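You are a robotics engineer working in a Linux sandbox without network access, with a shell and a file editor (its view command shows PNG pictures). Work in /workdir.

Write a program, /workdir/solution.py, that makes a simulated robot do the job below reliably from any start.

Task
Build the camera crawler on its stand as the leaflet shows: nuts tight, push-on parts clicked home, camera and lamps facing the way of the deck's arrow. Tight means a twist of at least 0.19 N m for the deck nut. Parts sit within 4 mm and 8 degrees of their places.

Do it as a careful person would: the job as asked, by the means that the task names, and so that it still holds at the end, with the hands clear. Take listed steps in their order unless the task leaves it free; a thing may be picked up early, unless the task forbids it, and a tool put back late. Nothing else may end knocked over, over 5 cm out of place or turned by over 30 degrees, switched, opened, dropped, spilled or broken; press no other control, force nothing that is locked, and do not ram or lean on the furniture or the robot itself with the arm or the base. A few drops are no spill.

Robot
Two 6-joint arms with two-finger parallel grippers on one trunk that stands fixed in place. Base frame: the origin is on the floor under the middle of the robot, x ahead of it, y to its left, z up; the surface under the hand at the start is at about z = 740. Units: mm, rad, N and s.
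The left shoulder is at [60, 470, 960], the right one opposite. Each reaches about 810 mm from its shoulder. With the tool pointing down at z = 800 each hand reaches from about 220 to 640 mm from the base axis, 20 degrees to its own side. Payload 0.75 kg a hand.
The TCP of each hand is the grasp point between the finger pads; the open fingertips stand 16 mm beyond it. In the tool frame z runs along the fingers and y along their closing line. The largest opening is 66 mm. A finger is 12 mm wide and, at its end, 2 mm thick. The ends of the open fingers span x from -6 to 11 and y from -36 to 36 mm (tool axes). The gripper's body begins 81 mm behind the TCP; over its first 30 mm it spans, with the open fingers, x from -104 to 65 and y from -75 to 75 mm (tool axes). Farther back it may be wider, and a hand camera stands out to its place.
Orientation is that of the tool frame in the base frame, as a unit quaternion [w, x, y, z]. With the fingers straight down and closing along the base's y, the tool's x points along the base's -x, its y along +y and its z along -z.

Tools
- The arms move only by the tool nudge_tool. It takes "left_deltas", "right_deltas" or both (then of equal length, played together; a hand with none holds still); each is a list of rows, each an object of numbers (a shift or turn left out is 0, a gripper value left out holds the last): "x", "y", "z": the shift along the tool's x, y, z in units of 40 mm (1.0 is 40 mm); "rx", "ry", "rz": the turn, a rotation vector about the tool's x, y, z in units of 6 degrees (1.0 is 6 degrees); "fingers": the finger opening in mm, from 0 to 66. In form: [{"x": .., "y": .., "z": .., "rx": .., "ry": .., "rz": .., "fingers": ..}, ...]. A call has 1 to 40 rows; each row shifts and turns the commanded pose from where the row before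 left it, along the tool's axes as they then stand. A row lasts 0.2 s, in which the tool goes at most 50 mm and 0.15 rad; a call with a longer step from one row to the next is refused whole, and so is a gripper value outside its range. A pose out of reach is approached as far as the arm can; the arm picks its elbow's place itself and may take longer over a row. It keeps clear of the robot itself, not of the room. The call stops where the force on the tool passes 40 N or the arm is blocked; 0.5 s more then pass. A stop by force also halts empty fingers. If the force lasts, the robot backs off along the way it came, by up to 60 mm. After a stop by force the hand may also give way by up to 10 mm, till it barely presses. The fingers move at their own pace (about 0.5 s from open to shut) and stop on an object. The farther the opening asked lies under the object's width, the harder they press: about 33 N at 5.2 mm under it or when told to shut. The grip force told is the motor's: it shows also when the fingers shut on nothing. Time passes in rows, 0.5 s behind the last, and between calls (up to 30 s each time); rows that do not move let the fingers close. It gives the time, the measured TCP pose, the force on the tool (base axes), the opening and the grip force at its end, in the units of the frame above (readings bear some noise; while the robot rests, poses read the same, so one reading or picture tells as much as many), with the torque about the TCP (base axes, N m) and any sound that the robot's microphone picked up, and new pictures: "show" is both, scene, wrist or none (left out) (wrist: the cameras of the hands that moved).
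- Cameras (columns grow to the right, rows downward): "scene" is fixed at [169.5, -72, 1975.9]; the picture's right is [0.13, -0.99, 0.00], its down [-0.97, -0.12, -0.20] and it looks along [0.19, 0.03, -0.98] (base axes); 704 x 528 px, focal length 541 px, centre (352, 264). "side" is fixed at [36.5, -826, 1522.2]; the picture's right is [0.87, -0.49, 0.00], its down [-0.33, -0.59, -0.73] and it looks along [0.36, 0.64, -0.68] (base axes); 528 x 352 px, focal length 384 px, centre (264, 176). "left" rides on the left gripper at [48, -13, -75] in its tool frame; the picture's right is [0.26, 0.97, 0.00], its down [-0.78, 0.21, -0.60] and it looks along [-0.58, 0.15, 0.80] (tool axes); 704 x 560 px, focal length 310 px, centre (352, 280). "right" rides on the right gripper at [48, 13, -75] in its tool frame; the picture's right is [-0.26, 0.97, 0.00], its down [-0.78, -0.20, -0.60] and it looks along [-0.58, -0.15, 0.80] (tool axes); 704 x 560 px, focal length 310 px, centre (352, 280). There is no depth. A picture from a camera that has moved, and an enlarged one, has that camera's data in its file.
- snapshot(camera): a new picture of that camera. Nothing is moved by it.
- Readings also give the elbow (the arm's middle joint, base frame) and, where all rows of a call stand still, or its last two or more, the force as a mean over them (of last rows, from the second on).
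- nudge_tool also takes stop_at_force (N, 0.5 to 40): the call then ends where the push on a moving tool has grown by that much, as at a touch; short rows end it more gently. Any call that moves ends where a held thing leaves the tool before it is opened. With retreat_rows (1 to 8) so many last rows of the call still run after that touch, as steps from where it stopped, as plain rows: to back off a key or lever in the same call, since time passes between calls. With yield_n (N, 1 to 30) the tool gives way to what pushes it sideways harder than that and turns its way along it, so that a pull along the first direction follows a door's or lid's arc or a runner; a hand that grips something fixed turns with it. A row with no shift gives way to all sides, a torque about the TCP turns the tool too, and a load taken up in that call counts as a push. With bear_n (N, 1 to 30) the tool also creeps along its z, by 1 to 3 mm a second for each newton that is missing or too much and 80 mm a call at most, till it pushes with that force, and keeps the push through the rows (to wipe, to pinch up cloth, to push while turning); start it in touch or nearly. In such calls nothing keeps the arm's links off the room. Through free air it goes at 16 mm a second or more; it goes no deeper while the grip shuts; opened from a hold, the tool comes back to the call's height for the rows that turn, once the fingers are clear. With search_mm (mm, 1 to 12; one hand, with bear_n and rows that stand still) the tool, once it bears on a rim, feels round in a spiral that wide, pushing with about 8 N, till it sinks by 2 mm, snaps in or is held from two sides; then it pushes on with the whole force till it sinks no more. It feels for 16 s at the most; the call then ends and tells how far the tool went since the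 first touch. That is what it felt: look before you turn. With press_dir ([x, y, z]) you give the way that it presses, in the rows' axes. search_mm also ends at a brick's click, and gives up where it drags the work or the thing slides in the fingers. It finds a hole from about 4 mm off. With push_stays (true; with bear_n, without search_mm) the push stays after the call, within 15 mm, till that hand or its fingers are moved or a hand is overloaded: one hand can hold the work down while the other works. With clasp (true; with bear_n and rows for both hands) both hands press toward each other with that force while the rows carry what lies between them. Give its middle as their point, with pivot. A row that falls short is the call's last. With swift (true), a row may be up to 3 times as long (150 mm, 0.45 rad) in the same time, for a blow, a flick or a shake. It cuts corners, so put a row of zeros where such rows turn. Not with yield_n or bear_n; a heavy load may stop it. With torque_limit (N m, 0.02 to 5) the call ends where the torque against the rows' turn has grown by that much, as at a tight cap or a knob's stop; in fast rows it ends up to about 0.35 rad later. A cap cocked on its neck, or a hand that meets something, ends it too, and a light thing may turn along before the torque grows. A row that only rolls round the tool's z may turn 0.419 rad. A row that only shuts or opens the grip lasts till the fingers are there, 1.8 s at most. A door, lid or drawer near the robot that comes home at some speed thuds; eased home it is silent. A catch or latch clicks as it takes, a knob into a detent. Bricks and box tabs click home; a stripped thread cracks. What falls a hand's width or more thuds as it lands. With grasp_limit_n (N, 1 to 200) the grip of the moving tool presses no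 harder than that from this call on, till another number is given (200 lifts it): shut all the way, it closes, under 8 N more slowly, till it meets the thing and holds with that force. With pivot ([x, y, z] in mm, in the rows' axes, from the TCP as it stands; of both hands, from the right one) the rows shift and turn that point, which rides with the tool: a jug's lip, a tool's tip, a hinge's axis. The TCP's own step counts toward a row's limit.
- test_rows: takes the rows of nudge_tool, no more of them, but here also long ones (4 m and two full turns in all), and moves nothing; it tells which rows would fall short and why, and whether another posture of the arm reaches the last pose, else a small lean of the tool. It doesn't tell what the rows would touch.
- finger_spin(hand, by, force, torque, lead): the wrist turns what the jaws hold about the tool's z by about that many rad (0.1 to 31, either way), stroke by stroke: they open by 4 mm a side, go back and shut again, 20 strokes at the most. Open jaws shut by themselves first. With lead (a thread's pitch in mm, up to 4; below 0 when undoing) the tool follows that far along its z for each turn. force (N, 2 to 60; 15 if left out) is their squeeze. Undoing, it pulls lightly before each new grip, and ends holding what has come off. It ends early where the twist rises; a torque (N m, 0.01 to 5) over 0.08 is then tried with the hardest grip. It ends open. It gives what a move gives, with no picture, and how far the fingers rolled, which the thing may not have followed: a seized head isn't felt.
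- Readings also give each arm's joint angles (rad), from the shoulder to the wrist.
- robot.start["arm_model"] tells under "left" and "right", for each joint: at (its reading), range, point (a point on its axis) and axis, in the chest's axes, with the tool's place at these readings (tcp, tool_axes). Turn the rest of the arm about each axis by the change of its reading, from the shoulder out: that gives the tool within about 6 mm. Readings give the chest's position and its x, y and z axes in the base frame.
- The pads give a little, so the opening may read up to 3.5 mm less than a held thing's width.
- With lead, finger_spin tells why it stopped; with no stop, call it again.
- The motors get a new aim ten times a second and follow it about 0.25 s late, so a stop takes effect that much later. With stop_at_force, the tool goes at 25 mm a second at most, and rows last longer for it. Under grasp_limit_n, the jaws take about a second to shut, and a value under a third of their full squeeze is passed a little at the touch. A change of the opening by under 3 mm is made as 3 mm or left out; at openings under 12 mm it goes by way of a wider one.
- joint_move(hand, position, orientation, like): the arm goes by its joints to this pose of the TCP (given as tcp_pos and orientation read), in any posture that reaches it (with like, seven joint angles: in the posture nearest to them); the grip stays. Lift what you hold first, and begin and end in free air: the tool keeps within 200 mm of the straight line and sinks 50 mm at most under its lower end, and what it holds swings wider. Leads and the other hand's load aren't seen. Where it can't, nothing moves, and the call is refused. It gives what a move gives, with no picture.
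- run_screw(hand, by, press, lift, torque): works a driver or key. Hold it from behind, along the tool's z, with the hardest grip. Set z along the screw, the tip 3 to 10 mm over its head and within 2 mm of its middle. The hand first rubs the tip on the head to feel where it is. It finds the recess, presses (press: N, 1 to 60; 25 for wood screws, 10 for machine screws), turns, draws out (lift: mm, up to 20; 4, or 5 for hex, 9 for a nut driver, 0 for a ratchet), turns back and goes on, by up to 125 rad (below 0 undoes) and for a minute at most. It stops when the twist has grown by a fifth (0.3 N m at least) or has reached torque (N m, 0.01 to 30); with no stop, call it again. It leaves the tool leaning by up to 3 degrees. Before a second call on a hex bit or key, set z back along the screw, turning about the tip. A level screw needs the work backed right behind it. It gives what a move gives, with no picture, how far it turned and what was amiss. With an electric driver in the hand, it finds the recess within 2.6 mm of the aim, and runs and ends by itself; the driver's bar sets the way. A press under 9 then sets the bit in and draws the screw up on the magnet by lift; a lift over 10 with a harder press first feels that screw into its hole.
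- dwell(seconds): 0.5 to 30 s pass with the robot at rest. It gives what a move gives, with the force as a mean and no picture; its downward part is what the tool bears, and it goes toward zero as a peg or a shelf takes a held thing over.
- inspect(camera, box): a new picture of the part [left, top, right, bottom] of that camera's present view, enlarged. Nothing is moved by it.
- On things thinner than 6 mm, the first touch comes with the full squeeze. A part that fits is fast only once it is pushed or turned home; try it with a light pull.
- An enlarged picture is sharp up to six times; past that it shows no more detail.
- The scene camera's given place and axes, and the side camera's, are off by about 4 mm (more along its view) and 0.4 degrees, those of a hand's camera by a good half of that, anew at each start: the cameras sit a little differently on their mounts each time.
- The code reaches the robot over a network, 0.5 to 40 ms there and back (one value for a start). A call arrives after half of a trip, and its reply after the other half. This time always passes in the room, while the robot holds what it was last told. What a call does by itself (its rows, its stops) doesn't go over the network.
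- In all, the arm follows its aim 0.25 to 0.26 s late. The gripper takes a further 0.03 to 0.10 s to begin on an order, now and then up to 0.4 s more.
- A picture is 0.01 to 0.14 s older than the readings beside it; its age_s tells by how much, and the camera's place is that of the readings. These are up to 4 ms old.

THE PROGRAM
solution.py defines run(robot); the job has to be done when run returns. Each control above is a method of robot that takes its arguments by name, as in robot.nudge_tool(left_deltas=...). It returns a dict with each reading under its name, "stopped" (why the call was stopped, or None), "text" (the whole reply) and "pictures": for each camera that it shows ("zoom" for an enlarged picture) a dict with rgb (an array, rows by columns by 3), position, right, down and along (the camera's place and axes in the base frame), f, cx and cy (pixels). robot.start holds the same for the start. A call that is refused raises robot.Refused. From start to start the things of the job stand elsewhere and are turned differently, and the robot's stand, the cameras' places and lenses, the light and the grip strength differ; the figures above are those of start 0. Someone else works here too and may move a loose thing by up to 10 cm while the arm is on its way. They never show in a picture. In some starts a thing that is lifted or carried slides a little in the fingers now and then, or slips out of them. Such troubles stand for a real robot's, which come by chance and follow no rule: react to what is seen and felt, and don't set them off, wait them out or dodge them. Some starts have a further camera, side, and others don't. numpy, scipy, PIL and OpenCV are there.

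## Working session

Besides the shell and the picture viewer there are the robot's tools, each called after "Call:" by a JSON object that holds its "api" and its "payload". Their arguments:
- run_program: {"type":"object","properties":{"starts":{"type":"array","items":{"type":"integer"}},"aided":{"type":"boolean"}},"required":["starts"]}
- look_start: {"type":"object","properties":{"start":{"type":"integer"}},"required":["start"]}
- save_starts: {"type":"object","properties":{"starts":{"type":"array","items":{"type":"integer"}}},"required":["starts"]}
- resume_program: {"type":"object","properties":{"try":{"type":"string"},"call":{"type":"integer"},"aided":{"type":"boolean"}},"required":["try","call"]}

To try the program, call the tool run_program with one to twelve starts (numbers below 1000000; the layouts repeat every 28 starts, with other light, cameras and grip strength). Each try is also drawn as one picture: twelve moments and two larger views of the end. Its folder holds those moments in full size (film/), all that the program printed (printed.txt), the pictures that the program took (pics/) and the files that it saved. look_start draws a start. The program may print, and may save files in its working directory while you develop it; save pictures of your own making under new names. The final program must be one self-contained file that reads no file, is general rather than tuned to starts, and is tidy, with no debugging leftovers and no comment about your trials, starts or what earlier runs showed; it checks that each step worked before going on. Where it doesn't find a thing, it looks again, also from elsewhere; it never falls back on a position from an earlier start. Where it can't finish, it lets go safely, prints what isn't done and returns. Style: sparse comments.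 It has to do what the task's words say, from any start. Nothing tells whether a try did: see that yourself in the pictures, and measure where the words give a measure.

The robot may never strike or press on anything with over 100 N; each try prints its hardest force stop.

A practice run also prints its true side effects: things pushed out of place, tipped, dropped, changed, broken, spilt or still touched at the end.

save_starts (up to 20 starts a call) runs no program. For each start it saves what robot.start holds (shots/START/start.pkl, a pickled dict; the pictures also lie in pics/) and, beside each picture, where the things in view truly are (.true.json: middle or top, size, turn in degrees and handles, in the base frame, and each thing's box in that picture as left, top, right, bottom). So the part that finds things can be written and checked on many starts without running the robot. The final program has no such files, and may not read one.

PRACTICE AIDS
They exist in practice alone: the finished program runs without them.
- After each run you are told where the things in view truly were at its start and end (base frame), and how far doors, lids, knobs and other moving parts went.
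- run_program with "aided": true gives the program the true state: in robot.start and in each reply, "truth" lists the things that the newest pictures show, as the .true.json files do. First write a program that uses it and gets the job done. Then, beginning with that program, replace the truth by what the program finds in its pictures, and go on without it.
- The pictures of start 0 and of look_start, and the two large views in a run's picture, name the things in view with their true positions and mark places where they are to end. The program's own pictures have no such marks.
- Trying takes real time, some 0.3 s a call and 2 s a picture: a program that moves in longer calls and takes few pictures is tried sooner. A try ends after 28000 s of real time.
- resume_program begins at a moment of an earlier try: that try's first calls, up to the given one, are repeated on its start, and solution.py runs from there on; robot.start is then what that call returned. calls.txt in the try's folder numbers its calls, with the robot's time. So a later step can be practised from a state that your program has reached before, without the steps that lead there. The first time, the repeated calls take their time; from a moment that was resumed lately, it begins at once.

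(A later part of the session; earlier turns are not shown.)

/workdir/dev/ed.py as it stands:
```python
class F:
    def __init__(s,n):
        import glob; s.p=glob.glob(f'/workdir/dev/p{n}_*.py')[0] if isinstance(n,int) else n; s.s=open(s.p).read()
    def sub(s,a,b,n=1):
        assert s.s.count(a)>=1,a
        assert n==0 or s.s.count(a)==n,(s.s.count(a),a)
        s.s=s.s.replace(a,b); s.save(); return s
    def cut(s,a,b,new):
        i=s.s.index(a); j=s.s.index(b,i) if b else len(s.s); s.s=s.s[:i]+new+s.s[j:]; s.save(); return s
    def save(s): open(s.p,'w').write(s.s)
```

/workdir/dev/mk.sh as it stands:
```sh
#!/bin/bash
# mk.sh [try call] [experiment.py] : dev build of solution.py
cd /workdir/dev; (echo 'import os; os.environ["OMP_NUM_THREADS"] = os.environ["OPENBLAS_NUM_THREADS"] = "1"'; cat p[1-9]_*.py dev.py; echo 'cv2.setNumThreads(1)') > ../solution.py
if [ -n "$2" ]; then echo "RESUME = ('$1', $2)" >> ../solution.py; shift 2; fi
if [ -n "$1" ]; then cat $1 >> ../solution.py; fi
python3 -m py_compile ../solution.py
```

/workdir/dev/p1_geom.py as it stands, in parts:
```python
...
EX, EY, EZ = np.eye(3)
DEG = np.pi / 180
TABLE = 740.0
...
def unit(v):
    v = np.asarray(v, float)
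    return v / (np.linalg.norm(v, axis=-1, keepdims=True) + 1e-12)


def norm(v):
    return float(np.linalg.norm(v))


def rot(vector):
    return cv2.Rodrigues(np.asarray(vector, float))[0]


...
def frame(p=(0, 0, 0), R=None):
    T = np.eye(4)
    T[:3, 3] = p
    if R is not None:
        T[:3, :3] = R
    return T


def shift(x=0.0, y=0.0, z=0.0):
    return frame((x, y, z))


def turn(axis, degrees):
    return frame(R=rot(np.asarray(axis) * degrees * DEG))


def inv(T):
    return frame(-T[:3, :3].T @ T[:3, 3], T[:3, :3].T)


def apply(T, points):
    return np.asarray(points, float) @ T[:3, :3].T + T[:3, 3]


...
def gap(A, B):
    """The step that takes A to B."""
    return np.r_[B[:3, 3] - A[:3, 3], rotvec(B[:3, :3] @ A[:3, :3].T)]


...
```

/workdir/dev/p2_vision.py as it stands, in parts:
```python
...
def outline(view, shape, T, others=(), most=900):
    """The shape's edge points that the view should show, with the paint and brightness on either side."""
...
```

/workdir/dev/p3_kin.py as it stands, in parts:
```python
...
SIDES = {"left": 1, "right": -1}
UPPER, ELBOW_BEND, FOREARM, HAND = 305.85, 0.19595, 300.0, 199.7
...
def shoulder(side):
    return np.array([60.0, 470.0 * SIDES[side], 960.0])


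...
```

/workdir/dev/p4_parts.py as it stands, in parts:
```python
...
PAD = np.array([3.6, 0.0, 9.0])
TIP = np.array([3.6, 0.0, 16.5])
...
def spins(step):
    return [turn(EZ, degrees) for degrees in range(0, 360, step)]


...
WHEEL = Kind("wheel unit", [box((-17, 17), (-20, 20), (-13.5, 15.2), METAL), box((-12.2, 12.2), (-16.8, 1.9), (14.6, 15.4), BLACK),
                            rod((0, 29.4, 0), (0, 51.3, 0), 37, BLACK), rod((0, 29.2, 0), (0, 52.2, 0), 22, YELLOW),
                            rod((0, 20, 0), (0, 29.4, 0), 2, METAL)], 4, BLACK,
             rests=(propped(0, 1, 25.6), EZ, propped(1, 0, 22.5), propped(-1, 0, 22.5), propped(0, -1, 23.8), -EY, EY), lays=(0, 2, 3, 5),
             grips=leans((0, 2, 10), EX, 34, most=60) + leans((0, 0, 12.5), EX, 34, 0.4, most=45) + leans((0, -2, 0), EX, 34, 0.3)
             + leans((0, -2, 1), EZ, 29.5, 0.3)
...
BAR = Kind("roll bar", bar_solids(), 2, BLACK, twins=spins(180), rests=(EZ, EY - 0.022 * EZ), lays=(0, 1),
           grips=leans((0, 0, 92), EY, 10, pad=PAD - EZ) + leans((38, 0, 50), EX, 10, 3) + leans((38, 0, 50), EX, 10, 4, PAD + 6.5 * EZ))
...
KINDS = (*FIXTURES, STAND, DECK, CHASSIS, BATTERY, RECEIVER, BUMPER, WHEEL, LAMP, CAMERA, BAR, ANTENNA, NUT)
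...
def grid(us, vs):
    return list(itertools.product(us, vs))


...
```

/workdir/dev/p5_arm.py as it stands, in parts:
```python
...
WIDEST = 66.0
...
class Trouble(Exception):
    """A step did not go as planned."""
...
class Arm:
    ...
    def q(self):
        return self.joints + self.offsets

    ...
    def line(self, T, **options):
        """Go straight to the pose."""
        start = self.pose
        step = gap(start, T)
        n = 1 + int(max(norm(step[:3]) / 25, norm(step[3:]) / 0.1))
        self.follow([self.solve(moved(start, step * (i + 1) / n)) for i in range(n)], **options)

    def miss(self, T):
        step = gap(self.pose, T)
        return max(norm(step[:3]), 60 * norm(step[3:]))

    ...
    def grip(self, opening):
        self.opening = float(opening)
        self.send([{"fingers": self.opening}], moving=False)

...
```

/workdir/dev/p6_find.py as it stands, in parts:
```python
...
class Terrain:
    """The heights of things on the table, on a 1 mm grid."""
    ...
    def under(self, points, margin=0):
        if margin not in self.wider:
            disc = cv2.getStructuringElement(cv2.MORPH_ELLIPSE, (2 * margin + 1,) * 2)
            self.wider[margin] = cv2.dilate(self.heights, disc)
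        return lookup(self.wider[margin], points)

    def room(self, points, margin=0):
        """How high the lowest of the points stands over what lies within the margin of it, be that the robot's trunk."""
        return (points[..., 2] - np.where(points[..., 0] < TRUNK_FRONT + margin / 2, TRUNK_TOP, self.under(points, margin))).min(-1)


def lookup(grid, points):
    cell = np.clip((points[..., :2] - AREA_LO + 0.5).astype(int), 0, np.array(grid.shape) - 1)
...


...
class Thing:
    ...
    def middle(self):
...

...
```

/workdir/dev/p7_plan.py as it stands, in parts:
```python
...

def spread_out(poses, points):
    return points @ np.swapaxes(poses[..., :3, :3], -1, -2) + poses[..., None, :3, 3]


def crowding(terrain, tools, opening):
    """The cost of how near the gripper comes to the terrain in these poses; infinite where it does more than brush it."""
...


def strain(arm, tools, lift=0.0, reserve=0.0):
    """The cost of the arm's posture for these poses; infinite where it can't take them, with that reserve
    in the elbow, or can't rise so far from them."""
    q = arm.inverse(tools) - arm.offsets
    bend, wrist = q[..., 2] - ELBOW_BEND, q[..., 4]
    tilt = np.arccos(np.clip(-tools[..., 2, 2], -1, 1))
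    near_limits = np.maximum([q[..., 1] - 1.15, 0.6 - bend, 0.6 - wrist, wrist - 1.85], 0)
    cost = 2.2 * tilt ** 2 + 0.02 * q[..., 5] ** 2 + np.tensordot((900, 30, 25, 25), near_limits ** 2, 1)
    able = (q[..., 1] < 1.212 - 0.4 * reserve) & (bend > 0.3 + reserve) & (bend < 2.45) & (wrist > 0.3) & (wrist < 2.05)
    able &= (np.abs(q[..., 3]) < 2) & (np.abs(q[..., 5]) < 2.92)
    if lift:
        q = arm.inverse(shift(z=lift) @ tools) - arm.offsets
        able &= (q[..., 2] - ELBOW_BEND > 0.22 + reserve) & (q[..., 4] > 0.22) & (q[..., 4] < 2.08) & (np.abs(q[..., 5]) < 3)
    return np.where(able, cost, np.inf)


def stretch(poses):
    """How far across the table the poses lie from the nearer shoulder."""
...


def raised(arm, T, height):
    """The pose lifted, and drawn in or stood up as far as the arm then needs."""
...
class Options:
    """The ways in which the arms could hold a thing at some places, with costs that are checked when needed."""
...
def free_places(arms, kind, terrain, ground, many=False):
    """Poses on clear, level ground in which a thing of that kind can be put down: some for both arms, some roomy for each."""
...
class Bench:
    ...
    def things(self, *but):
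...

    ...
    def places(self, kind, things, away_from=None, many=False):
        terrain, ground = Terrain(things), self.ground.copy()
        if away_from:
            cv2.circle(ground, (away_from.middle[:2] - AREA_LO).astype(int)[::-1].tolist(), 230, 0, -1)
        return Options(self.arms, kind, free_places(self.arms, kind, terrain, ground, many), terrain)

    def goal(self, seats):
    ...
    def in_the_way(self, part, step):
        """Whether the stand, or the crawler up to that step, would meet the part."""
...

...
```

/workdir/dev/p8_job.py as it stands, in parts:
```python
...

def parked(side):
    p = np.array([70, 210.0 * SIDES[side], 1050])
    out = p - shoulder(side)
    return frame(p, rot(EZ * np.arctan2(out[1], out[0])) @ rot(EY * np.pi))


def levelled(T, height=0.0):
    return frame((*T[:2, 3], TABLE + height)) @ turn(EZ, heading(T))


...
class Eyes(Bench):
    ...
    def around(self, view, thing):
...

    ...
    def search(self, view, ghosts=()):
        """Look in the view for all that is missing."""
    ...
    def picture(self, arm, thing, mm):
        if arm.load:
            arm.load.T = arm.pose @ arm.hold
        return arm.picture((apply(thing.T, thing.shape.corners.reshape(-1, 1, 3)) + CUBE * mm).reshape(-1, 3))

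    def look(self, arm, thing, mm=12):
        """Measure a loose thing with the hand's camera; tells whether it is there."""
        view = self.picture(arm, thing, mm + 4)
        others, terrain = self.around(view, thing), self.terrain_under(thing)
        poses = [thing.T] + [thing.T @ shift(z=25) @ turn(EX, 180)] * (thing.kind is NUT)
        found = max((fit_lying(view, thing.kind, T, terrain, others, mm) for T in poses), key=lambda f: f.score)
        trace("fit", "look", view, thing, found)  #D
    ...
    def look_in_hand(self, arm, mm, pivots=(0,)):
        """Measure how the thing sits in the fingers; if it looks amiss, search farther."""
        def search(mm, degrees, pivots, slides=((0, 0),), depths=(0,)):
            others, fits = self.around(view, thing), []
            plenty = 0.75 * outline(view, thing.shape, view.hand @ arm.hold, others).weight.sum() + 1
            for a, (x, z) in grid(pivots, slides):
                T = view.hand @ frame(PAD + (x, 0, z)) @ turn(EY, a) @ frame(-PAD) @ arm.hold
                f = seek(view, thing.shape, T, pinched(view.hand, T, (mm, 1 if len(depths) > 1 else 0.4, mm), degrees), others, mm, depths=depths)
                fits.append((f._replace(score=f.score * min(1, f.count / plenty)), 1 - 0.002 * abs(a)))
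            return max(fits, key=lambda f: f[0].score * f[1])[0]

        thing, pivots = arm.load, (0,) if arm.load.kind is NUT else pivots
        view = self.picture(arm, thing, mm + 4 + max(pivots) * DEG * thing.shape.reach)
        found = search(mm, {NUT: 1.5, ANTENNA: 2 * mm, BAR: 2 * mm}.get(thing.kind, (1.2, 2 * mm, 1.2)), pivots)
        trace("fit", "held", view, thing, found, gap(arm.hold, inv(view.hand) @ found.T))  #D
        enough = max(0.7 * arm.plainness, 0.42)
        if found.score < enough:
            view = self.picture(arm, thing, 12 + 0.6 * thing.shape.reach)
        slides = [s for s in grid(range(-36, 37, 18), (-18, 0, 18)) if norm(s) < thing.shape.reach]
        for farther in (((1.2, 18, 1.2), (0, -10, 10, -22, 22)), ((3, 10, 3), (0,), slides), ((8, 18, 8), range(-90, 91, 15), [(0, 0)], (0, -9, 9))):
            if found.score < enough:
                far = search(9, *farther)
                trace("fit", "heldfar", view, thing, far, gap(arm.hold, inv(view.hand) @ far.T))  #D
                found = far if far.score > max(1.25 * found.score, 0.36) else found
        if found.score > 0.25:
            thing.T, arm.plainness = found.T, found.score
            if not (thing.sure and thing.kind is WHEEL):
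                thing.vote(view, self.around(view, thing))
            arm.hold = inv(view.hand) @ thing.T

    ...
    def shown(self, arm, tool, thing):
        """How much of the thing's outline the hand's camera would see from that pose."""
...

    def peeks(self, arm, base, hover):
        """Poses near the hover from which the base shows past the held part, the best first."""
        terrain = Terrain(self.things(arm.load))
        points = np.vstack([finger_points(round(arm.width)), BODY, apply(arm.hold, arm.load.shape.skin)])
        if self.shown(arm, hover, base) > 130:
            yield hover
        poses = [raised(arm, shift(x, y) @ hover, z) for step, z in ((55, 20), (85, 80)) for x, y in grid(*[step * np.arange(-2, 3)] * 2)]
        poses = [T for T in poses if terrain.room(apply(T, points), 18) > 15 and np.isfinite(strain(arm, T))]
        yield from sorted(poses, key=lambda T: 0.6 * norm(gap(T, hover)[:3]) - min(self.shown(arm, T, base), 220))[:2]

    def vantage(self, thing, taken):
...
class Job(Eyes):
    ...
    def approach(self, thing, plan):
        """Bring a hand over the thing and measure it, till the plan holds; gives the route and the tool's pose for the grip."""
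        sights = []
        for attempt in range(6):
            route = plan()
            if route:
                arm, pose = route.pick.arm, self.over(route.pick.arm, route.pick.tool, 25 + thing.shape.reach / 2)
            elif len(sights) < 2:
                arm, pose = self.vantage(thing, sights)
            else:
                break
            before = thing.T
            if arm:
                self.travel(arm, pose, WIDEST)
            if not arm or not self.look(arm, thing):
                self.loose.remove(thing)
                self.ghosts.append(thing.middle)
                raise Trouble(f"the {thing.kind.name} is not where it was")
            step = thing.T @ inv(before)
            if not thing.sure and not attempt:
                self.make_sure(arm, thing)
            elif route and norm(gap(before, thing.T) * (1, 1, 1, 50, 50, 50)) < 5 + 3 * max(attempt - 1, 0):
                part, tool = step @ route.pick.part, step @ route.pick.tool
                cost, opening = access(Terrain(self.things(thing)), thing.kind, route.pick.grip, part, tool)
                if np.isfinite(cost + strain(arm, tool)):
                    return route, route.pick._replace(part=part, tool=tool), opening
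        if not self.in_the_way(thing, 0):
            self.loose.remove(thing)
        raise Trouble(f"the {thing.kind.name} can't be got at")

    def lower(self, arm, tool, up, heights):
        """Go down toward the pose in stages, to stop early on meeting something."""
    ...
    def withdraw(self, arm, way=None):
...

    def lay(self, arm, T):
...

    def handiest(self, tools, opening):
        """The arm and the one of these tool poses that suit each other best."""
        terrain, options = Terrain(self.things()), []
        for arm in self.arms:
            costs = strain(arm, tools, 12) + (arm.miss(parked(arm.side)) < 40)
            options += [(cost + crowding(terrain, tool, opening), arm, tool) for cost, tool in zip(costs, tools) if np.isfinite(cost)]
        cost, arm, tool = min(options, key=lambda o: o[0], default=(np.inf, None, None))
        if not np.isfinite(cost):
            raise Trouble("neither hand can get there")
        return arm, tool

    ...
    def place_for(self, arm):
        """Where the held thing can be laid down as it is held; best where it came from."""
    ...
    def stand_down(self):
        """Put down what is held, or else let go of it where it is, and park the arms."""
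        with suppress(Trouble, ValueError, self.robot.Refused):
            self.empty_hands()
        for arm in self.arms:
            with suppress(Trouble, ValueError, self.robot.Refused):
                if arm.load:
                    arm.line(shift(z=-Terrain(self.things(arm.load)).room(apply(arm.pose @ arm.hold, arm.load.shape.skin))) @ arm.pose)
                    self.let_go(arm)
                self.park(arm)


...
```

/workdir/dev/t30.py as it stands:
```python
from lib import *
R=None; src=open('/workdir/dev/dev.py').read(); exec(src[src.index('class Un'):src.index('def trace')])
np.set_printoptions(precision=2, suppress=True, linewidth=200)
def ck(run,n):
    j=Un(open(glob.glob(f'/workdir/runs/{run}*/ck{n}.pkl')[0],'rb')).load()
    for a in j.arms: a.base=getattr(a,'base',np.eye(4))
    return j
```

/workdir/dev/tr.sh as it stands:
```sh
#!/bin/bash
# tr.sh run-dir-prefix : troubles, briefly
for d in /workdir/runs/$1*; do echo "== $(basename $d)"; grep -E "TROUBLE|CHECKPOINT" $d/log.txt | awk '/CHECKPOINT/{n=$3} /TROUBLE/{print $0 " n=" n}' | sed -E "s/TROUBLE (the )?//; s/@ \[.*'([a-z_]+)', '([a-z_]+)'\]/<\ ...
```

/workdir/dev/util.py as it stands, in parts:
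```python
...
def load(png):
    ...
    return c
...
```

```bash
cd /workdir/dev; grep -n "class Terrain" -A48 p6_find.py; grep -n "^def lookup" -A8 p*.py; grep -n "TRUNK_FRONT\|AREA_LO =" p[1-6]*.py | head -5
```

```text
35:class Terrain:
36-    """The heights of things on the table, on a 1 mm grid."""
37-
38-    def __init__(self, things):
39-        self.heights = np.full(AREA_HI - AREA_LO, TABLE, np.float32)
40-        self.wider = {0: self.heights}
41-        for thing in things:
42-            if thing.relief is None or not np.allclose(thing.relief[0], thing.T, atol=2e-3):
43-                thing.relief = thing.T, *relief(thing.shape, thing.T)
44-            corner, heights = thing.relief[1] - AREA_LO, thing.relief[2]
45-            a, b = np.maximum(corner, 0), np.minimum(corner + heights.shape, self.heights.shape)
46-            if (b > a).all():
47-                patch, (i, j), (k, m) = self.heights[a[0]:b[0], a[1]:b[1]], a - corner, b - corner
48-                np.maximum(patch, heights[i:k, j:m], out=patch)
49-
50-    def under(self, points, margin=0):
51-        if margin not in self.wider:
52-            disc = cv2.getStructuringElement(cv2.MORPH_ELLIPSE, (2 * margin + 1,) * 2)
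53-            self.wider[margin] = cv2.dilate(self.heights, disc)
54-        return lookup(self.wider[margin], points)
55-
56-    def room(self, points, margin=0):
57-        """How high the lowest of the points stands over what lies within the margin of it, be that the robot's trunk."""
58-        return (points[..., 2] - np.where(points[..., 0] < TRUNK_FRONT + margin / 2, TRUNK_TOP, self.under(points, margin))).min(-1)
59-
60-
61-def lookup(grid, points):
62-    cell = np.clip((points[..., :2] - AREA_LO + 0.5).astype(int), 0, np.array(grid.shape) - 1)
63-    return grid[cell[..., 0], cell[..., 1]]
64-
65-
66-def slid(kind, T, eye, rise):
67-    """The pose moved along the line of sight from eye till it has risen so far."""
68-    sight = apply(T, kind.shape.middle) - eye
69-    return frame(sight * rise / min(sight[2], -0.4 * norm(sight))) @ T
70-
71-
72-def restings(kind, T, terrain, eye, degrees):
73-    """The resting pose next to T, on the line of sight from eye, on each level of the ground there."""
74-    up = min((rest[2, :3] @ S[:3, :3].T for rest in kind.rests for S in kind.twins), key=lambda u: -u @ T[2, :3])
75-    if angle(up, T[2, :3]) > degrees:
76-        return []
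77-    middle = apply(T, kind.shape.middle)
78-    T = frame(middle, align(T[:3, :3] @ up, EZ)) @ frame(-middle) @ T
79-    points = apply(T, kind.shape.skin)
80-    low = points[:, 2].min()
81-    levels, counts = np.unique(terrain.under(points[points[:, 2] < low + 1]).round(), return_counts=True)
82-    return [slid(kind, T, eye, level - low) for level in levels[np.argsort(-counts)[:2]] if abs(level - low) < 14]
83-
p6_find.py:61:def lookup(grid, points):
p6_find.py-62-    cell = np.clip((points[..., :2] - AREA_LO + 0.5).astype(int), 0, np.array(grid.shape) - 1)
p6_find.py-63-    return grid[cell[..., 0], cell[..., 1]]
p6_find.py-64-
p6_find.py-65-
p6_find.py-66-def slid(kind, T, eye, rise):
p6_find.py-67-    """The pose moved along the line of sight from eye till it has risen so far."""
p6_find.py-68-    sight = apply(T, kind.shape.middle) - eye
p6_find.py-69-    return frame(sight * rise / min(sight[2], -0.4 * norm(sight))) @ T
p6_find.py:6:TRUNK_FRONT, TRUNK_TOP = 174, 900
p6_find.py:58:        return (points[..., 2] - np.where(points[..., 0] < TRUNK_FRONT + margin / 2, TRUNK_TOP, self.under(points, margin))).min(-1)
```

```bash
cd /workdir/dev; python3 - <<'E'
from ed import F
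f=F(8)
f.sub('''        def search(mm, degrees, pivots, slides=((0, 0),), depths=(0,)):
            others, fits = self.around(view, thing), []
            plenty = 0.75 * outline(view, thing.shape, view.hand @ arm.hold, others).weight.sum() + 1
            for a, (x, z) in grid(pivots, slides):
                T = view.hand @ frame(PAD + (x, 0, z)) @ turn(EY, a) @ frame(-PAD) @ arm.hold
''','''        def search(mm, degrees, pivots, slides=((0, 0),), depths=(0,)):
            others, fits = self.around(view, thing), []
            plenty = 0.75 * outline(view, thing.shape, view.hand @ arm.hold, others).weight.sum() + 1
            for hold, a, (x, z) in itertools.product(holds, pivots, slides):
                T = view.hand @ frame(PAD + (x, 0, z)) @ turn(EY, a) @ frame(-PAD) @ hold
''')
f.sub('''        view = self.picture(arm, thing, mm + 4 + max(pivots) * DEG * thing.shape.reach)
''','''        holds = [arm.hold] + [inv(BAR.grips[arm.pick.grip])] if thing.kind is BAR and arm.slide > 8 else [arm.hold]
        view = self.picture(arm, thing, mm + 4 + max(pivots) * DEG * thing.shape.reach + arm.slide * (len(holds) - 1))
''')
f.sub("enough = max(0.7 * arm.plainness, 0.42)","enough = np.clip(0.7 * arm.plainness, 0.42, 0.49)")
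f.sub('''        yield from sorted(poses, key=lambda T: 0.6 * norm(gap(T, hover)[:3]) - min(self.shown(arm, T, base), 220))[:2]
''','''        yield from sorted(poses, key=lambda T: 0.6 * norm(gap(T, hover)[:3]) + max(300 - T[0, 3], 0) - min(self.shown(arm, T, base), 220))[:2]
''')
f.sub('''        if not self.in_the_way(thing, 0):
            self.loose.remove(thing)
        raise Trouble(f"the {thing.kind.name} can't be got at")
''','''        if not route and not self.reserve:
            self.shove(thing)
        if not self.in_the_way(thing, 0):
            self.loose.remove(thing)
        raise Trouble(f"the {thing.kind.name} can't be got at")

    def shove(self, thing):
        """Push a thing that offers no grip near its top, so that it topples or comes into the open."""
        terrain, skin = Terrain(self.things(thing)), apply(thing.T, thing.shape.skin)
        low, level = skin[:, 2].min(), max(skin[:, 2].max() - 15, skin[:, 2].min() + 4)
        ground, tools, costs = cv2.erode(self.ground, np.ones((61, 61))), [], []
        for S, lean in grid(spins(30), (0, -25, 25)) if low < TABLE + 35 else ():
            way = S[:3, 0]
            ahead = np.vstack([skin + d * way for d in (20, 40, 70)])
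            start = np.r_[thing.middle[:2], level] + way * (((skin - thing.middle) @ way).min() - 15)
            tool = frame(start) @ S @ turn(EY, lean) @ turn(EX, 180) @ frame(-TIP)
            if np.isfinite(crowding(terrain, frame(55 * way) @ tool, 14)):
                tools.append(tool)
                costs.append(20 * np.mean((terrain.under(ahead, 3) > low + 3) | (lookup(ground, ahead) == 0)) + stretch(frame(ahead.mean(0))) / 25)
        arm, tool = self.handiest(np.reshape(tools, (-1, 4, 4)), 14, np.array(costs))
        self.travel(arm, raised(arm, tool, 45), 14)
        self.lower(arm, tool, EZ, (18, 8, 0))
        arm.line(frame(55 * unit(tool[:3, 0] * (1, 1, 0))) @ tool, free=False)
        self.withdraw(arm)
''')
f.sub('''    def handiest(self, tools, opening):''','''    def handiest(self, tools, opening, extra=0):''')
f.sub("costs = strain(arm, tools, 12) + (arm.miss(parked(arm.side)) < 40)","costs = strain(arm, tools, 12) + (arm.miss(parked(arm.side)) < 40) + extra")
f.sub('''            if arm.load:
                arm.line(raised(arm, arm.pose, 30))
                self.look_in_hand(arm, 6)
                self.lay(arm, self.place_for(arm))
            elif arm.miss(parked(arm.side)) > 40:
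                arm.grip(min(arm.width + 8, WIDEST))
                self.withdraw(arm)
''','''            if arm.load:
                with suppress(Trouble):
                    arm.line(raised(arm, arm.pose, 30))
                self.look_in_hand(arm, 6)
                self.lay(arm, self.place_for(arm))
            elif arm.miss(parked(arm.side)) > 40:
                arm.grip(min(arm.width + 8, WIDEST))
                with suppress(Trouble):
                    self.withdraw(arm)
''')
f.sub('''        """Put down what is held, or else let go of it where it is, and park the arms."""''','''        """Put down what is held, if need be just where it was taken from, and park the arms."""''')
f.sub('''                if arm.load:
                    arm.line(shift(z=-Terrain(self.things(arm.load)).room(apply(arm.pose @ arm.hold, arm.load.shape.skin))) @ arm.pose)
''','''                if arm.load:
                    self.travel(arm, raised(arm, arm.pick.tool, 60))
                    arm.line(shift(z=-Terrain(self.things(arm.load)).room(apply(arm.pose @ arm.hold, arm.load.shape.skin))) @ arm.pose)
''')
f.cut('def parked(side):','def levelled','')
g=F(7)
g.sub('''def spread_out(poses, points):''','''def parked(side):
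    p = np.array([70, 210.0 * SIDES[side], 1050])
    out = p - shoulder(side)
    return frame(p, rot(EZ * np.arctan2(out[1], out[0])) @ rot(EY * np.pi))


def spread_out(poses, points):''')
g.sub('''    able &= (np.abs(q[..., 3]) < 2) & (np.abs(q[..., 5]) < 2.92)
''','''    able &= (np.abs(q[..., 3]) < 2) & (np.abs(q[..., 5]) < 2.92)
    able &= np.linalg.norm(tools[..., :2, 3] - HAND * tools[..., :2, 2] - parked(arm.side)[:2, 3] * (1, -1), axis=-1) > 170
''')
g.sub('''        return Options(self.arms, kind, free_places(self.arms, kind, terrain, ground, many), terrain)
''','''        options = Options(self.arms, kind, free_places(self.arms, kind, terrain, ground, many), terrain)
        from_edge = lookup(cv2.distanceTransform(self.ground, cv2.DIST_L2, 5), options.part[:, :3, 3])
        options.cost += np.maximum(60 + 1.5 * kind.shape.reach - from_edge, 0) / 50
        return options
''')
E
cat > t93.py <<'E'
from t30 import *
j=ck('050_start1032',710)
print(j.ground.dtype,j.ground.max(),[(k.name,round(k.shape.reach)) for k in KINDS])
cv2.imwrite('/workdir/pics/g.png',cv2.resize(j.ground*200+(Terrain(j.things()).heights>741).astype(np.uint8)*50,None,fx=.5,fy=.5))
w=[t for t in j.loose if t.kind is WHEEL][0]
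class Stop(Exception): pass
def travel(arm,T,o): print(arm.side,T[:3,3],T[:3,0],T[:3,2]); raise Stop
j.travel=travel
try: j.shove(w)
except Stop: pass
print(w.middle)
E
python3 t93.py
```

```text
uint8 1 [('leaflet', 258), ('parts rack', 216), ('board', 211), ('stand', 102), ('deck', 111), ('chassis', 138), ('battery', 41), ('receiver', 26), ('bumper', 47), ('wheel unit', 64), ('lamp', 26), ('mast camera', 55), ('roll bar', 66), ('antenna', 45), ('deck nut', 21)]
right [ 637.14 -429.56  858.7 ] [-0.5   0.87  0.  ] [ 0.  0. -1.]
[ 609.34 -381.42  776.1 ]
```

View /workdir/pics/g.png

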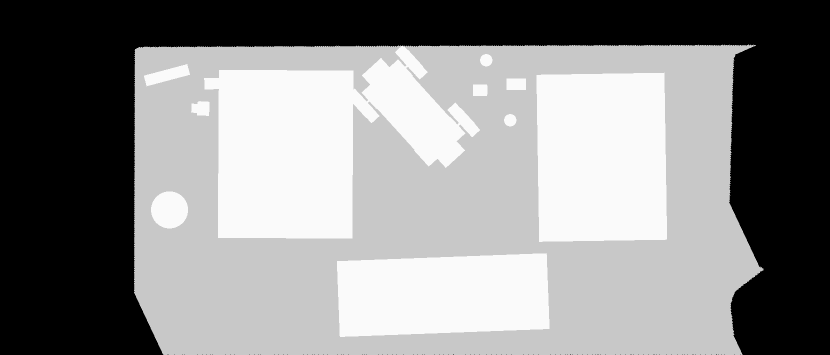

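```bash
cd /workdir/dev; ./mk.sh 050_start1032 710
```

```text
(no output)
```

Call:
{"api": "resume_program", "payload": {"try": "050_start1032", "call": 710, "aided": true}}

```text
start 1032: the program ran to its end; ended at 3268 s after 1177 calls; force stops 0; side effects: none; picture: runs/051_start1032/film.png
truly, at the start (base frame, mm): work stand middle [501.0, 151.0, 768.0], turned 179.0 degrees; crawler chassis middle [537.0, 641.0, 778.0], turned -109.0 degrees; drive wheel unit middle [536.0, 28.0, 769.0], turned -27.0 degrees; drive wheel unit middle [529.0, -139.0, 787.0], turned -90.0 degrees; drive wheel unit middle [619.0, -51.0, 787.0], turned -90.0 degrees; drive wheel unit middle [619.0, -139.0, 787.0], turned -90.0 degrees; battery pack middle [425.0, 417.0, 762.0], turned -89.0 degrees; crawler bumper middle [338.0, -384.0, 750.0], turned -165.0 degrees; crawler bumper middle [354.0, -264.0, 759.0], turned -179.0 degrees; crawler deck middle [562.0, 420.0, 769.0], turned 1.0 degrees; roll bar middle [517.0, -213.0, 799.0], turned 0.0 degrees; roll bar middle [517.0, -259.0, 799.0], turned 0.0 degrees; radio receiver middle [437.0, 254.0, 752.0], turned -139.0 degrees; mast camera middle [630.0, -296.0, 764.0], turned -101.0 degrees; deck nut middle [639.0, 32.0, 752.0], turned -160.0 degrees; deck nut middle [334.0, 58.0, 752.0], turned 170.0 degrees
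truly, at the end (base frame, mm): work stand middle [412.0, 109.0, 768.0], turned -137.0 degrees; crawler chassis middle [412.0, 109.0, 816.0], turned -137.0 degrees; drive wheel unit middle [442.0, 192.0, 810.0], turned -137.0 degrees; drive wheel unit middle [383.0, 26.0, 810.0], turned 43.0 degrees; drive wheel unit middle [327.0, 86.0, 810.0], turned -136.0 degrees; drive wheel unit middle [497.0, 132.0, 810.0], turned 43.0 degrees; battery pack middle [412.0, 108.0, 813.0], turned 43.0 degrees; crawler bumper middle [494.0, 186.0, 806.0], turned 42.0 degrees; crawler bumper middle [329.0, 32.0, 806.0], turned -137.0 degrees; crawler deck middle [412.0, 109.0, 841.0], turned 43.0 degrees; roll bar middle [334.0, 283.0, 746.0], turned 6.0 degrees; roll bar middle [516.0, -244.0, 800.0], turned 0.0 degrees; radio receiver middle [352.0, 52.0, 846.0], turned 42.0 degrees; mast camera middle [415.0, 112.0, 875.0], turned 43.0 degrees; deck nut middle [449.0, 143.0, 846.0], turned -151.0 degrees; deck nut middle [376.0, 75.0, 846.0], turned 128.0 degrees
ution.py", line 2466, in take
    route, pick, opening = self.approach(thing, plan)
                           ~~~~~~~~~~~~~^^^^^^^^^^^^^
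  File "solution.py", line 2405, in approach
    raise Trouble(f"the {thing.kind.name} is not where it was")
<run_path>.Trouble: the roll bar is not where it was

rss 479 done 17 calls 1887 real 1734 cpu 155 filled 17
```

Call:
{"api": "run_program", "payload": {"starts": [2016,2017,2018,2019,2020,2021,2022]}}

```text
start 2016: the program ran to its end; ended at 2256 s after 1255 calls; force stops 0; side effects: none; picture: runs/052_start2016/film.png
truly, at the start (base frame, mm): work stand middle [512.0, -15.0, 768.0], turned -118.0 degrees; crawler chassis middle [437.0, 473.0, 776.0], turned 159.0 degrees; drive wheel unit middle [479.0, -251.0, 787.0], turned -90.0 degrees; drive wheel unit middle [479.0, -339.0, 787.0], turned -90.0 degrees; drive wheel unit middle [361.0, -71.0, 768.0], turned -97.0 degrees; drive wheel unit middle [652.0, -465.0, 769.0], turned -70.0 degrees; battery pack middle [492.0, 161.0, 760.0], turned 112.0 degrees; crawler bumper middle [296.0, -490.0, 757.0], turned -171.0 degrees; crawler bumper middle [404.0, -541.0, 750.0], turned 56.0 degrees; crawler deck middle [541.0, 292.0, 766.0], turned 2.0 degrees; roll bar middle [467.0, -413.0, 799.0], turned 0.0 degrees; roll bar middle [467.0, -459.0, 799.0], turned 0.0 degrees; radio receiver middle [313.0, 339.0, 761.0], turned 156.0 degrees; mast camera middle [479.0, -162.0, 760.0], turned 3.0 degrees; deck nut middle [317.0, -166.0, 752.0], turned 86.0 degrees; deck nut middle [695.0, -302.0, 752.0], turned -116.0 degrees
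truly, at the end (base frame, mm): work stand middle [374.0, -43.0, 768.0], turned 177.0 degrees; crawler chassis middle [375.0, -43.0, 816.0], turned -3.0 degrees; drive wheel unit middle [455.0, -6.0, 810.0], turned 177.0 degrees; drive wheel unit middle [295.0, -79.0, 810.0], turned -3.0 degrees; drive wheel unit middle [299.0, 2.0, 810.0], turned 177.0 degrees; drive wheel unit middle [451.0, -88.0, 810.0], turned -3.0 degrees; battery pack middle [374.0, -43.0, 813.0], turned 177.0 degrees; crawler bumper middle [262.0, -37.0, 806.0], turned -3.0 degrees; crawler bumper middle [488.0, -49.0, 806.0], turned -3.0 degrees; crawler deck middle [376.0, -44.0, 841.0], turned 177.0 degrees; roll bar middle [373.0, -83.0, 883.0], turned -3.0 degrees; roll bar middle [378.0, -4.0, 883.0], turned 177.0 degrees; radio receiver middle [459.0, -48.0, 846.0], turned -4.0 degrees; mast camera middle [372.0, -43.0, 875.0], turned 176.0 degrees; deck nut middle [325.0, -40.0, 846.0], turned 45.0 degrees; deck nut middle [425.0, -45.0, 846.0], turned -140.0 degrees
rss 456 done 19 calls 1255 real 1883 cpu 274 filled 19

start 2017: the program ran to its end; ended at 2259 s after 1239 calls; force stops 0; side effects: none; picture: runs/052_start2017/film.png
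truly, at the start (base frame, mm): work stand middle [453.0, 37.0, 768.0], turned -178.0 degrees; crawler chassis middle [398.0, 450.0, 779.0], turned -162.0 degrees; drive wheel unit middle [581.0, -317.0, 787.0], turned -23.0 degrees; drive wheel unit middle [479.0, -289.0, 787.0], turned -90.0 degrees; drive wheel unit middle [569.0, -201.0, 787.0], turned -90.0 degrees; drive wheel unit middle [425.0, -494.0, 768.0], turned 2.0 degrees; battery pack middle [376.0, 254.0, 762.0], turned -86.0 degrees; crawler bumper middle [295.0, -328.0, 759.0], turned 173.0 degrees; crawler bumper middle [520.0, -510.0, 750.0], turned 147.0 degrees; crawler deck middle [506.0, 239.0, 765.0], turned 122.0 degrees; roll bar middle [467.0, -363.0, 799.0], turned 0.0 degrees; roll bar middle [467.0, -409.0, 799.0], turned 0.0 degrees; radio receiver middle [316.0, 310.0, 761.0], turned 84.0 degrees; mast camera middle [624.0, -433.0, 769.0], turned -50.0 degrees; deck nut middle [546.0, -73.0, 752.0], turned 67.0 degrees; deck nut middle [359.0, -110.0, 752.0], turned -58.0 degrees
truly, at the end (base frame, mm): work stand middle [365.0, -66.0, 768.0], turned 166.0 degrees; crawler chassis middle [364.0, -65.0, 816.0], turned -14.0 degrees; drive wheel unit middle [450.0, -44.0, 810.0], turned 166.0 degrees; drive wheel unit middle [299.0, -7.0, 810.0], turned 166.0 degrees; drive wheel unit middle [278.0, -86.0, 810.0], turned -15.0 degrees; drive wheel unit middle [430.0, -124.0, 810.0], turned -14.0 degrees; battery pack middle [364.0, -65.0, 813.0], turned 166.0 degrees; crawler bumper middle [474.0, -93.0, 806.0], turned 165.0 degrees; crawler bumper middle [254.0, -38.0, 806.0], turned 166.0 degrees; crawler deck middle [365.0, -66.0, 841.0], turned -14.0 degrees; roll bar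 middle [374.0, -28.0, 883.0], turned -14.0 degrees; roll bar middle [356.0, -105.0, 883.0], turned -14.0 degrees; radio receiver middle [284.0, -47.0, 846.0], turned 166.0 degrees; mast camera middle [369.0, -67.0, 875.0], turned -13.0 degrees; deck nut middle [316.0, -53.0, 846.0], turned 28.0 degrees; deck nut middle [413.0, -77.0, 846.0], turned -90.0 degrees
rss 442 done 19 calls 1239 real 1887 cpu 280 filled 19

start 2018: the program ran to its end; ended at 3044 s after 1681 calls; force stops 0; side effects: none; picture: runs/052_start2018/film.png
truly, at the start (base frame, mm): work stand middle [579.0, 162.0, 768.0], turned 95.0 degrees; crawler chassis middle [483.0, 593.0, 778.0], turned -91.0 degrees; drive wheel unit middle [498.0, -45.0, 772.0], turned 140.0 degrees; drive wheel unit middle [529.0, -189.0, 787.0], turned -90.0 degrees; drive wheel unit middle [619.0, -101.0, 787.0], turned -90.0 degrees; drive wheel unit middle [619.0, -189.0, 787.0], turned -90.0 degrees; battery pack middle [417.0, 373.0, 762.0], turned -91.0 degrees; crawler bumper middle [371.0, -222.0, 759.0], turned -54.0 degrees; crawler bumper middle [337.0, -391.0, 750.0], turned -173.0 degrees; crawler deck middle [554.0, 371.0, 769.0], turned -1.0 degrees; roll bar middle [517.0, -263.0, 799.0], turned 0.0 degrees; roll bar middle [517.0, -309.0, 799.0], turned 0.0 degrees; radio receiver middle [363.0, 18.0, 752.0], turned 15.0 degrees; mast camera middle [681.0, -370.0, 760.0], turned -32.0 degrees; deck nut middle [419.0, -310.0, 761.0], turned -21.0 degrees; deck nut middle [431.0, -417.0, 752.0], turned -81.0 degrees
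truly, at the end (base frame, mm): work stand middle [377.0, 66.0, 768.0], turned 106.0 degrees; crawler chassis middle [377.0, 67.0, 816.0], turned 106.0 degrees; drive wheel unit middle [360.0, -19.0, 810.0], turned -74.0 degrees; drive wheel unit middle [394.0, 153.0, 810.0], turned 106.0 degrees; drive wheel unit middle [316.0, 130.0, 810.0], turned -74.0 degrees; drive wheel unit middle [438.0, 3.0, 810.0], turned 106.0 degrees; battery pack middle [377.0, 67.0, 813.0], turned -74.0 degrees; crawler bumper middle [409.0, -41.0, 806.0], turned -73.0 degrees; crawler bumper middle [346.0, 175.0, 806.0], turned -74.0 degrees; crawler deck middle [377.0, 67.0, 841.0], turned 106.0 degrees; roll bar middle [415.0, 79.0, 883.0], turned 106.0 degrees; roll bar middle [338.0, 56.0, 883.0], turned -74.0 degrees; radio receiver middle [400.0, -13.0, 846.0], turned 106.0 degrees; mast camera middle [376.0, 71.0, 875.0], turned 106.0 degrees; deck nut middle [391.0, 19.0, 846.0], turned 45.0 degrees; deck nut middle [363.0, 115.0, 846.0], turned -121.0 degrees
rss 423 done 19 calls 1681 real 2369 cpu 337 filled 19

start 2019: the program ran to its end; ended at 2474 s after 1362 calls; force stops 0; side effects: none; picture: runs/052_start2019/film.png
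truly, at the start (base frame, mm): work stand middle [535.0, 34.0, 768.0], turned -121.0 degrees; crawler chassis middle [522.0, 577.0, 777.0], turned 6.0 degrees; drive wheel unit middle [384.0, 62.0, 768.0], turned -149.0 degrees; drive wheel unit middle [479.0, -239.0, 787.0], turned -90.0 degrees; drive wheel unit middle [569.0, -151.0, 787.0], turned -90.0 degrees; drive wheel unit middle [569.0, -239.0, 787.0], turned -90.0 degrees; battery pack middle [405.0, 467.0, 762.0], turned 28.0 degrees; crawler bumper middle [405.0, -447.0, 750.0], turned -37.0 degrees; crawler bumper middle [294.0, -327.0, 759.0], turned -176.0 degrees; crawler deck middle [545.0, 357.0, 769.0], turned 0.0 degrees; roll bar middle [467.0, -313.0, 799.0], turned 0.0 degrees; roll bar middle [467.0, -359.0, 799.0], turned 0.0 degrees; radio receiver middle [329.0, 470.0, 761.0], turned 49.0 degrees; mast camera middle [598.0, -396.0, 760.0], turned 11.0 degrees; deck nut middle [266.0, -222.0, 752.0], turned 30.0 degrees; deck nut middle [415.0, -101.0, 752.0], turned -91.0 degrees
truly, at the end (base frame, mm): work stand middle [346.0, 31.0, 768.0], turned -47.0 degrees; crawler chassis middle [345.0, 31.0, 816.0], turned -47.0 degrees; drive wheel unit middle [322.0, 116.0, 810.0], turned 133.0 degrees; drive wheel unit middle [368.0, -53.0, 810.0], turned -47.0 degrees; drive wheel unit middle [262.0, 60.0, 810.0], turned -47.0 degrees; drive wheel unit middle [428.0, 3.0, 810.0], turned 133.0 degrees; battery pack middle [345.0, 31.0, 813.0], turned -47.0 degrees; crawler bumper middle [421.0, -51.0, 806.0], turned -47.0 degrees; crawler bumper middle [268.0, 114.0, 806.0], turned -47.0 degrees; crawler deck middle [346.0, 32.0, 841.0], turned 133.0 degrees; roll bar middle [375.0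, 59.0, 883.0], turned -47.0 degrees; roll bar middle [316.0, 4.0, 883.0], turned 133.0 degrees; radio receiver middle [402.0, -29.0, 846.0], turned 132.0 degrees; mast camera middle [343.0, 35.0, 875.0], turned 132.0 degrees; deck nut middle [379.0, -5.0, 846.0], turned 21.0 degrees; deck nut middle [311.0, 68.0, 846.0], turned 34.0 degrees
rss 479 done 19 calls 1362 real 1980 cpu 250 filled 19

start 2020: the program ran to its end; ended at 2553 s after 1457 calls; force stops 0; side effects: none; picture: runs/052_start2020/film.png
truly, at the start (base frame, mm): work stand middle [521.0, 21.0, 768.0], turned -90.0 degrees; crawler chassis middle [502.0, 465.0, 777.0], turned 170.0 degrees; drive wheel unit middle [366.0, -119.0, 768.0], turned -163.0 degrees; drive wheel unit middle [527.0, -285.0, 787.0], turned -91.0 degrees; drive wheel unit middle [619.0, -199.0, 787.0], turned -91.0 degrees; drive wheel unit middle [617.0, -287.0, 787.0], turned -91.0 degrees; battery pack middle [410.0, 216.0, 762.0], turned 84.0 degrees; crawler bumper middle [783.0, -473.0, 750.0], turned -118.0 degrees; crawler bumper middle [340.0, -366.0, 759.0], turned -96.0 degrees; crawler deck middle [555.0, 243.0, 769.0], turned -2.0 degrees; roll bar middle [514.0, -359.0, 799.0], turned -1.0 degrees; roll bar middle [513.0, -405.0, 799.0], turned -1.0 degrees; radio receiver middle [419.0, 132.0, 752.0], turned -83.0 degrees; mast camera middle [584.0, -488.0, 760.0], turned -139.0 degrees; deck nut middle [401.0, -11.0, 752.0], turned -12.0 degrees; deck nut middle [377.0, -280.0, 761.0], turned -55.0 degrees
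truly, at the end (base frame, mm): work stand middle [393.0, -9.0, 768.0], turned -121.0 degrees; crawler chassis middle [394.0, -8.0, 816.0], turned -120.0 degrees; drive wheel unit middle [389.0, -96.0, 810.0], turned 59.0 degrees; drive wheel unit middle [468.0, 38.0, 810.0], turned 59.0 degrees; drive wheel unit middle [398.0, 80.0, 810.0], turned -120.0 degrees; drive wheel unit middle [319.0, -55.0, 810.0], turned -121.0 degrees; battery pack middle [394.0, -9.0, 813.0], turned 59.0 degrees; crawler bumper middle [451.0, 89.0, 806.0], turned -120.0 degrees; crawler bumper middle [336.0, -105.0, 806.0], turned -120.0 degrees; crawler deck middle [395.0, -8.0, 841.0], turned 60.0 degrees; roll bar middle [360.0, 12.0, 883.0], turned 60.0 degrees; roll bar middle [429.0, -28.0, 883.0], turned 59.0 degrees; radio receiver middle [353.0, -80.0, 846.0], turned 60.0 degrees; mast camera middle [397.0, -5.0, 875.0], turned 60.0 degrees; deck nut middle [419.0, 35.0, 846.0], turned 21.0 degrees; deck nut middle [368.0, -51.0, 846.0], turned -64.0 degrees
rss 442 done 19 calls 1457 real 2018 cpu 250 filled 19

start 2021: the program ran to its end; ended at 2853 s after 1611 calls; force stops 0; side effects: none; picture: runs/052_start2021/film.png
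truly, at the start (base frame, mm): work stand middle [520.0, 20.0, 768.0], turned -90.0 degrees; crawler chassis middle [462.0, 469.0, 776.0], turned -1.0 degrees; drive wheel unit middle [515.0, -137.0, 768.0], turned 93.0 degrees; drive wheel unit middle [529.0, -289.0, 787.0], turned -90.0 degrees; drive wheel unit middle [623.0, -40.0, 768.0], turned 7.0 degrees; drive wheel unit middle [619.0, -289.0, 787.0], turned -90.0 degrees; battery pack middle [426.0, 244.0, 762.0], turned -91.0 degrees; crawler bumper middle [304.0, -408.0, 750.0], turned 173.0 degrees; crawler bumper middle [413.0, -530.0, 750.0], turned 79.0 degrees; crawler deck middle [563.0, 241.0, 769.0], turned -1.0 degrees; roll bar middle [517.0, -363.0, 799.0], turned 0.0 degrees; roll bar middle [517.0, -409.0, 799.0], turned 0.0 degrees; radio receiver middle [305.0, 410.0, 752.0], turned -174.0 degrees; mast camera middle [674.0, -404.0, 760.0], turned 110.0 degrees; deck nut middle [418.0, -15.0, 752.0], turned -63.0 degrees; deck nut middle [409.0, 45.0, 752.0], turned -128.0 degrees
truly, at the end (base frame, mm): work stand middle [392.0, 1.0, 768.0], turned -127.0 degrees; crawler chassis middle [392.0, 1.0, 816.0], turned -126.0 degrees; drive wheel unit middle [471.0, 40.0, 810.0], turned 53.0 degrees; drive wheel unit middle [378.0, -85.0, 810.0], turned 54.0 degrees; drive wheel unit middle [405.0, 89.0, 810.0], turned -126.0 degrees; drive wheel unit middle [313.0, -37.0, 810.0], turned -126.0 degrees; battery pack middle [391.0, 1.0, 813.0], turned -127.0 degrees; crawler bumper middle [458.0, 92.0, 806.0], turned 54.0 degrees; crawler bumper middle [324.0, -89.0, 806.0], turned 53.0 degrees; crawler deck middle [392.0, 0.0, 841.0], turned 54.0 degrees; roll bar middle [424.0,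 -23.0, 883.0], turned 54.0 degrees; roll bar middle [359.0, 24.0, 883.0], turned 54.0 degrees; radio receiver middle [342.0, -67.0, 846.0], turned -127.0 degrees; mast camera middle [394.0, 3.0, 875.0], turned 53.0 degrees; deck nut middle [421.0, 42.0, 846.0], turned -31.0 degrees; deck nut middle [362.0, -39.0, 846.0], turned -174.0 degrees
rss 436 done 19 calls 1611 real 2218 cpu 284 filled 19

start 2022: the program ran to its end; ended at 2685 s after 1482 calls; force stops 0; side effects: none; picture: runs/052_start2022/film.png
truly, at the start (base frame, mm): work stand middle [513.0, 52.0, 768.0], turned 171.0 degrees; crawler chassis middle [539.0, 455.0, 779.0], turned -6.0 degrees; drive wheel unit middle [466.0, -120.0, 768.0], turned -145.0 degrees; drive wheel unit middle [529.0, -289.0, 787.0], turned -90.0 degrees; drive wheel unit middle [336.0, -213.0, 772.0], turned 90.0 degrees; drive wheel unit middle [690.0, -437.0, 770.0], turned 26.0 degrees; battery pack middle [405.0, 285.0, 762.0], turned -97.0 degrees; crawler bumper middle [549.0, -517.0, 750.0], turned -125.0 degrees; crawler bumper middle [345.0, -533.0, 750.0], turned 172.0 degrees; crawler deck middle [541.0, 268.0, 769.0], turned -7.0 degrees; roll bar middle [517.0, -363.0, 799.0], turned 0.0 degrees; roll bar middle [517.0, -409.0, 799.0], turned 0.0 degrees; radio receiver middle [354.0, 389.0, 761.0], turned -89.0 degrees; mast camera middle [485.0, -205.0, 769.0], turned -6.0 degrees; deck nut middle [315.0, -293.0, 752.0], turned -170.0 degrees; deck nut middle [336.0, -369.0, 761.0], turned 133.0 degrees
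truly, at the end (base frame, mm): work stand middle [393.0, -52.0, 768.0], turned 174.0 degrees; crawler chassis middle [393.0, -53.0, 816.0], turned 174.0 degrees; drive wheel unit middle [311.0, -86.0, 810.0], turned -6.0 degrees; drive wheel unit middle [466.0, -102.0, 810.0], turned -5.0 degrees; drive wheel unit middle [320.0, -4.0, 810.0], turned 174.0 degrees; drive wheel unit middle [475.0, -21.0, 810.0], turned 174.0 degrees; battery pack middle [393.0, -53.0, 813.0], turned 174.0 degrees; crawler bumper middle [280.0, -41.0, 806.0], turned -6.0 degrees; crawler bumper middle [505.0, -65.0, 806.0], turned 174.0 degrees; crawler deck middle [393.0, -53.0, 841.0], turned -6.0 degrees; roll bar middle [388.0, -93.0, 883.0], turned -6.0 degrees; roll bar middle [397.0, -13.0, 883.0], turned -6.0 degrees; radio receiver middle [310.0, -44.0, 846.0], turned -6.0 degrees; mast camera middle [397.0, -53.0, 875.0], turned -6.0 degrees; deck nut middle [443.0, -58.0, 846.0], turned 168.0 degrees; deck nut middle [343.0, -48.0, 846.0], turned 135.0 degrees
rss 443 done 19 calls 1482 real 2239 cpu 247 filled 19
```

```bash
cd /workdir/dev; ./tr.sh 052; ./tr.sh 051; python3 - <<'E'
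import cv2,glob,numpy as np
ims=[cv2.imread(p)[600:1000,0:640] for p in sorted(glob.glob('/workdir/runs/052*/film.png'))]
print(glob.glob('/workdir/runs/052_start2016/*/')); import os; print(os.listdir('/workdir/runs/052_start2016/film'))
E
```

```text
== 052_start2016

== 052_start2017
[104] grip missed <take.pinch>  n=0;
== 052_start2018
[168] wheel unit is not where it was <take.approach>  n=0;
== 052_start2019

== 052_start2020

== 052_start2021
[295] hand met something <lay.lower>  n=0;[582] wheel unit is not home <advance.finish>  n=4;
== 052_start2022

== 051_start1032
[727] wheel unit can't be got at <take.approach>  n=;[1670] grip missed <take.pinch>  n=17;[1692] grip missed <take.pinch>  n=17;[1720] grip missed <take.pinch>  n=17;[1754] grip missed <take.pinch>  n=17;[1772] roll bar is not where it was <take.approach>  n=17;[1831] roll bar is not home <advance.finish>  n=18;[1845] roll bar is not where it was <take.approach>  n=18;[1868] roll bar is not where it was <take.approach>  n=17;[1882] roll bar is not where it was <take.approach>  n=17;
['/workdir/runs/052_start2016/film/', '/workdir/runs/052_start2016/pics/']
['07_1052s.png', '10_1873s.png', '04_347s.png', '05_557s.png', '06_767s.png', '03_199s.png', '01_72s.png', '08_1299s.png', '02_111s.png', '09_1601s.png', '00_0s.png', '11_2256s.png']
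```

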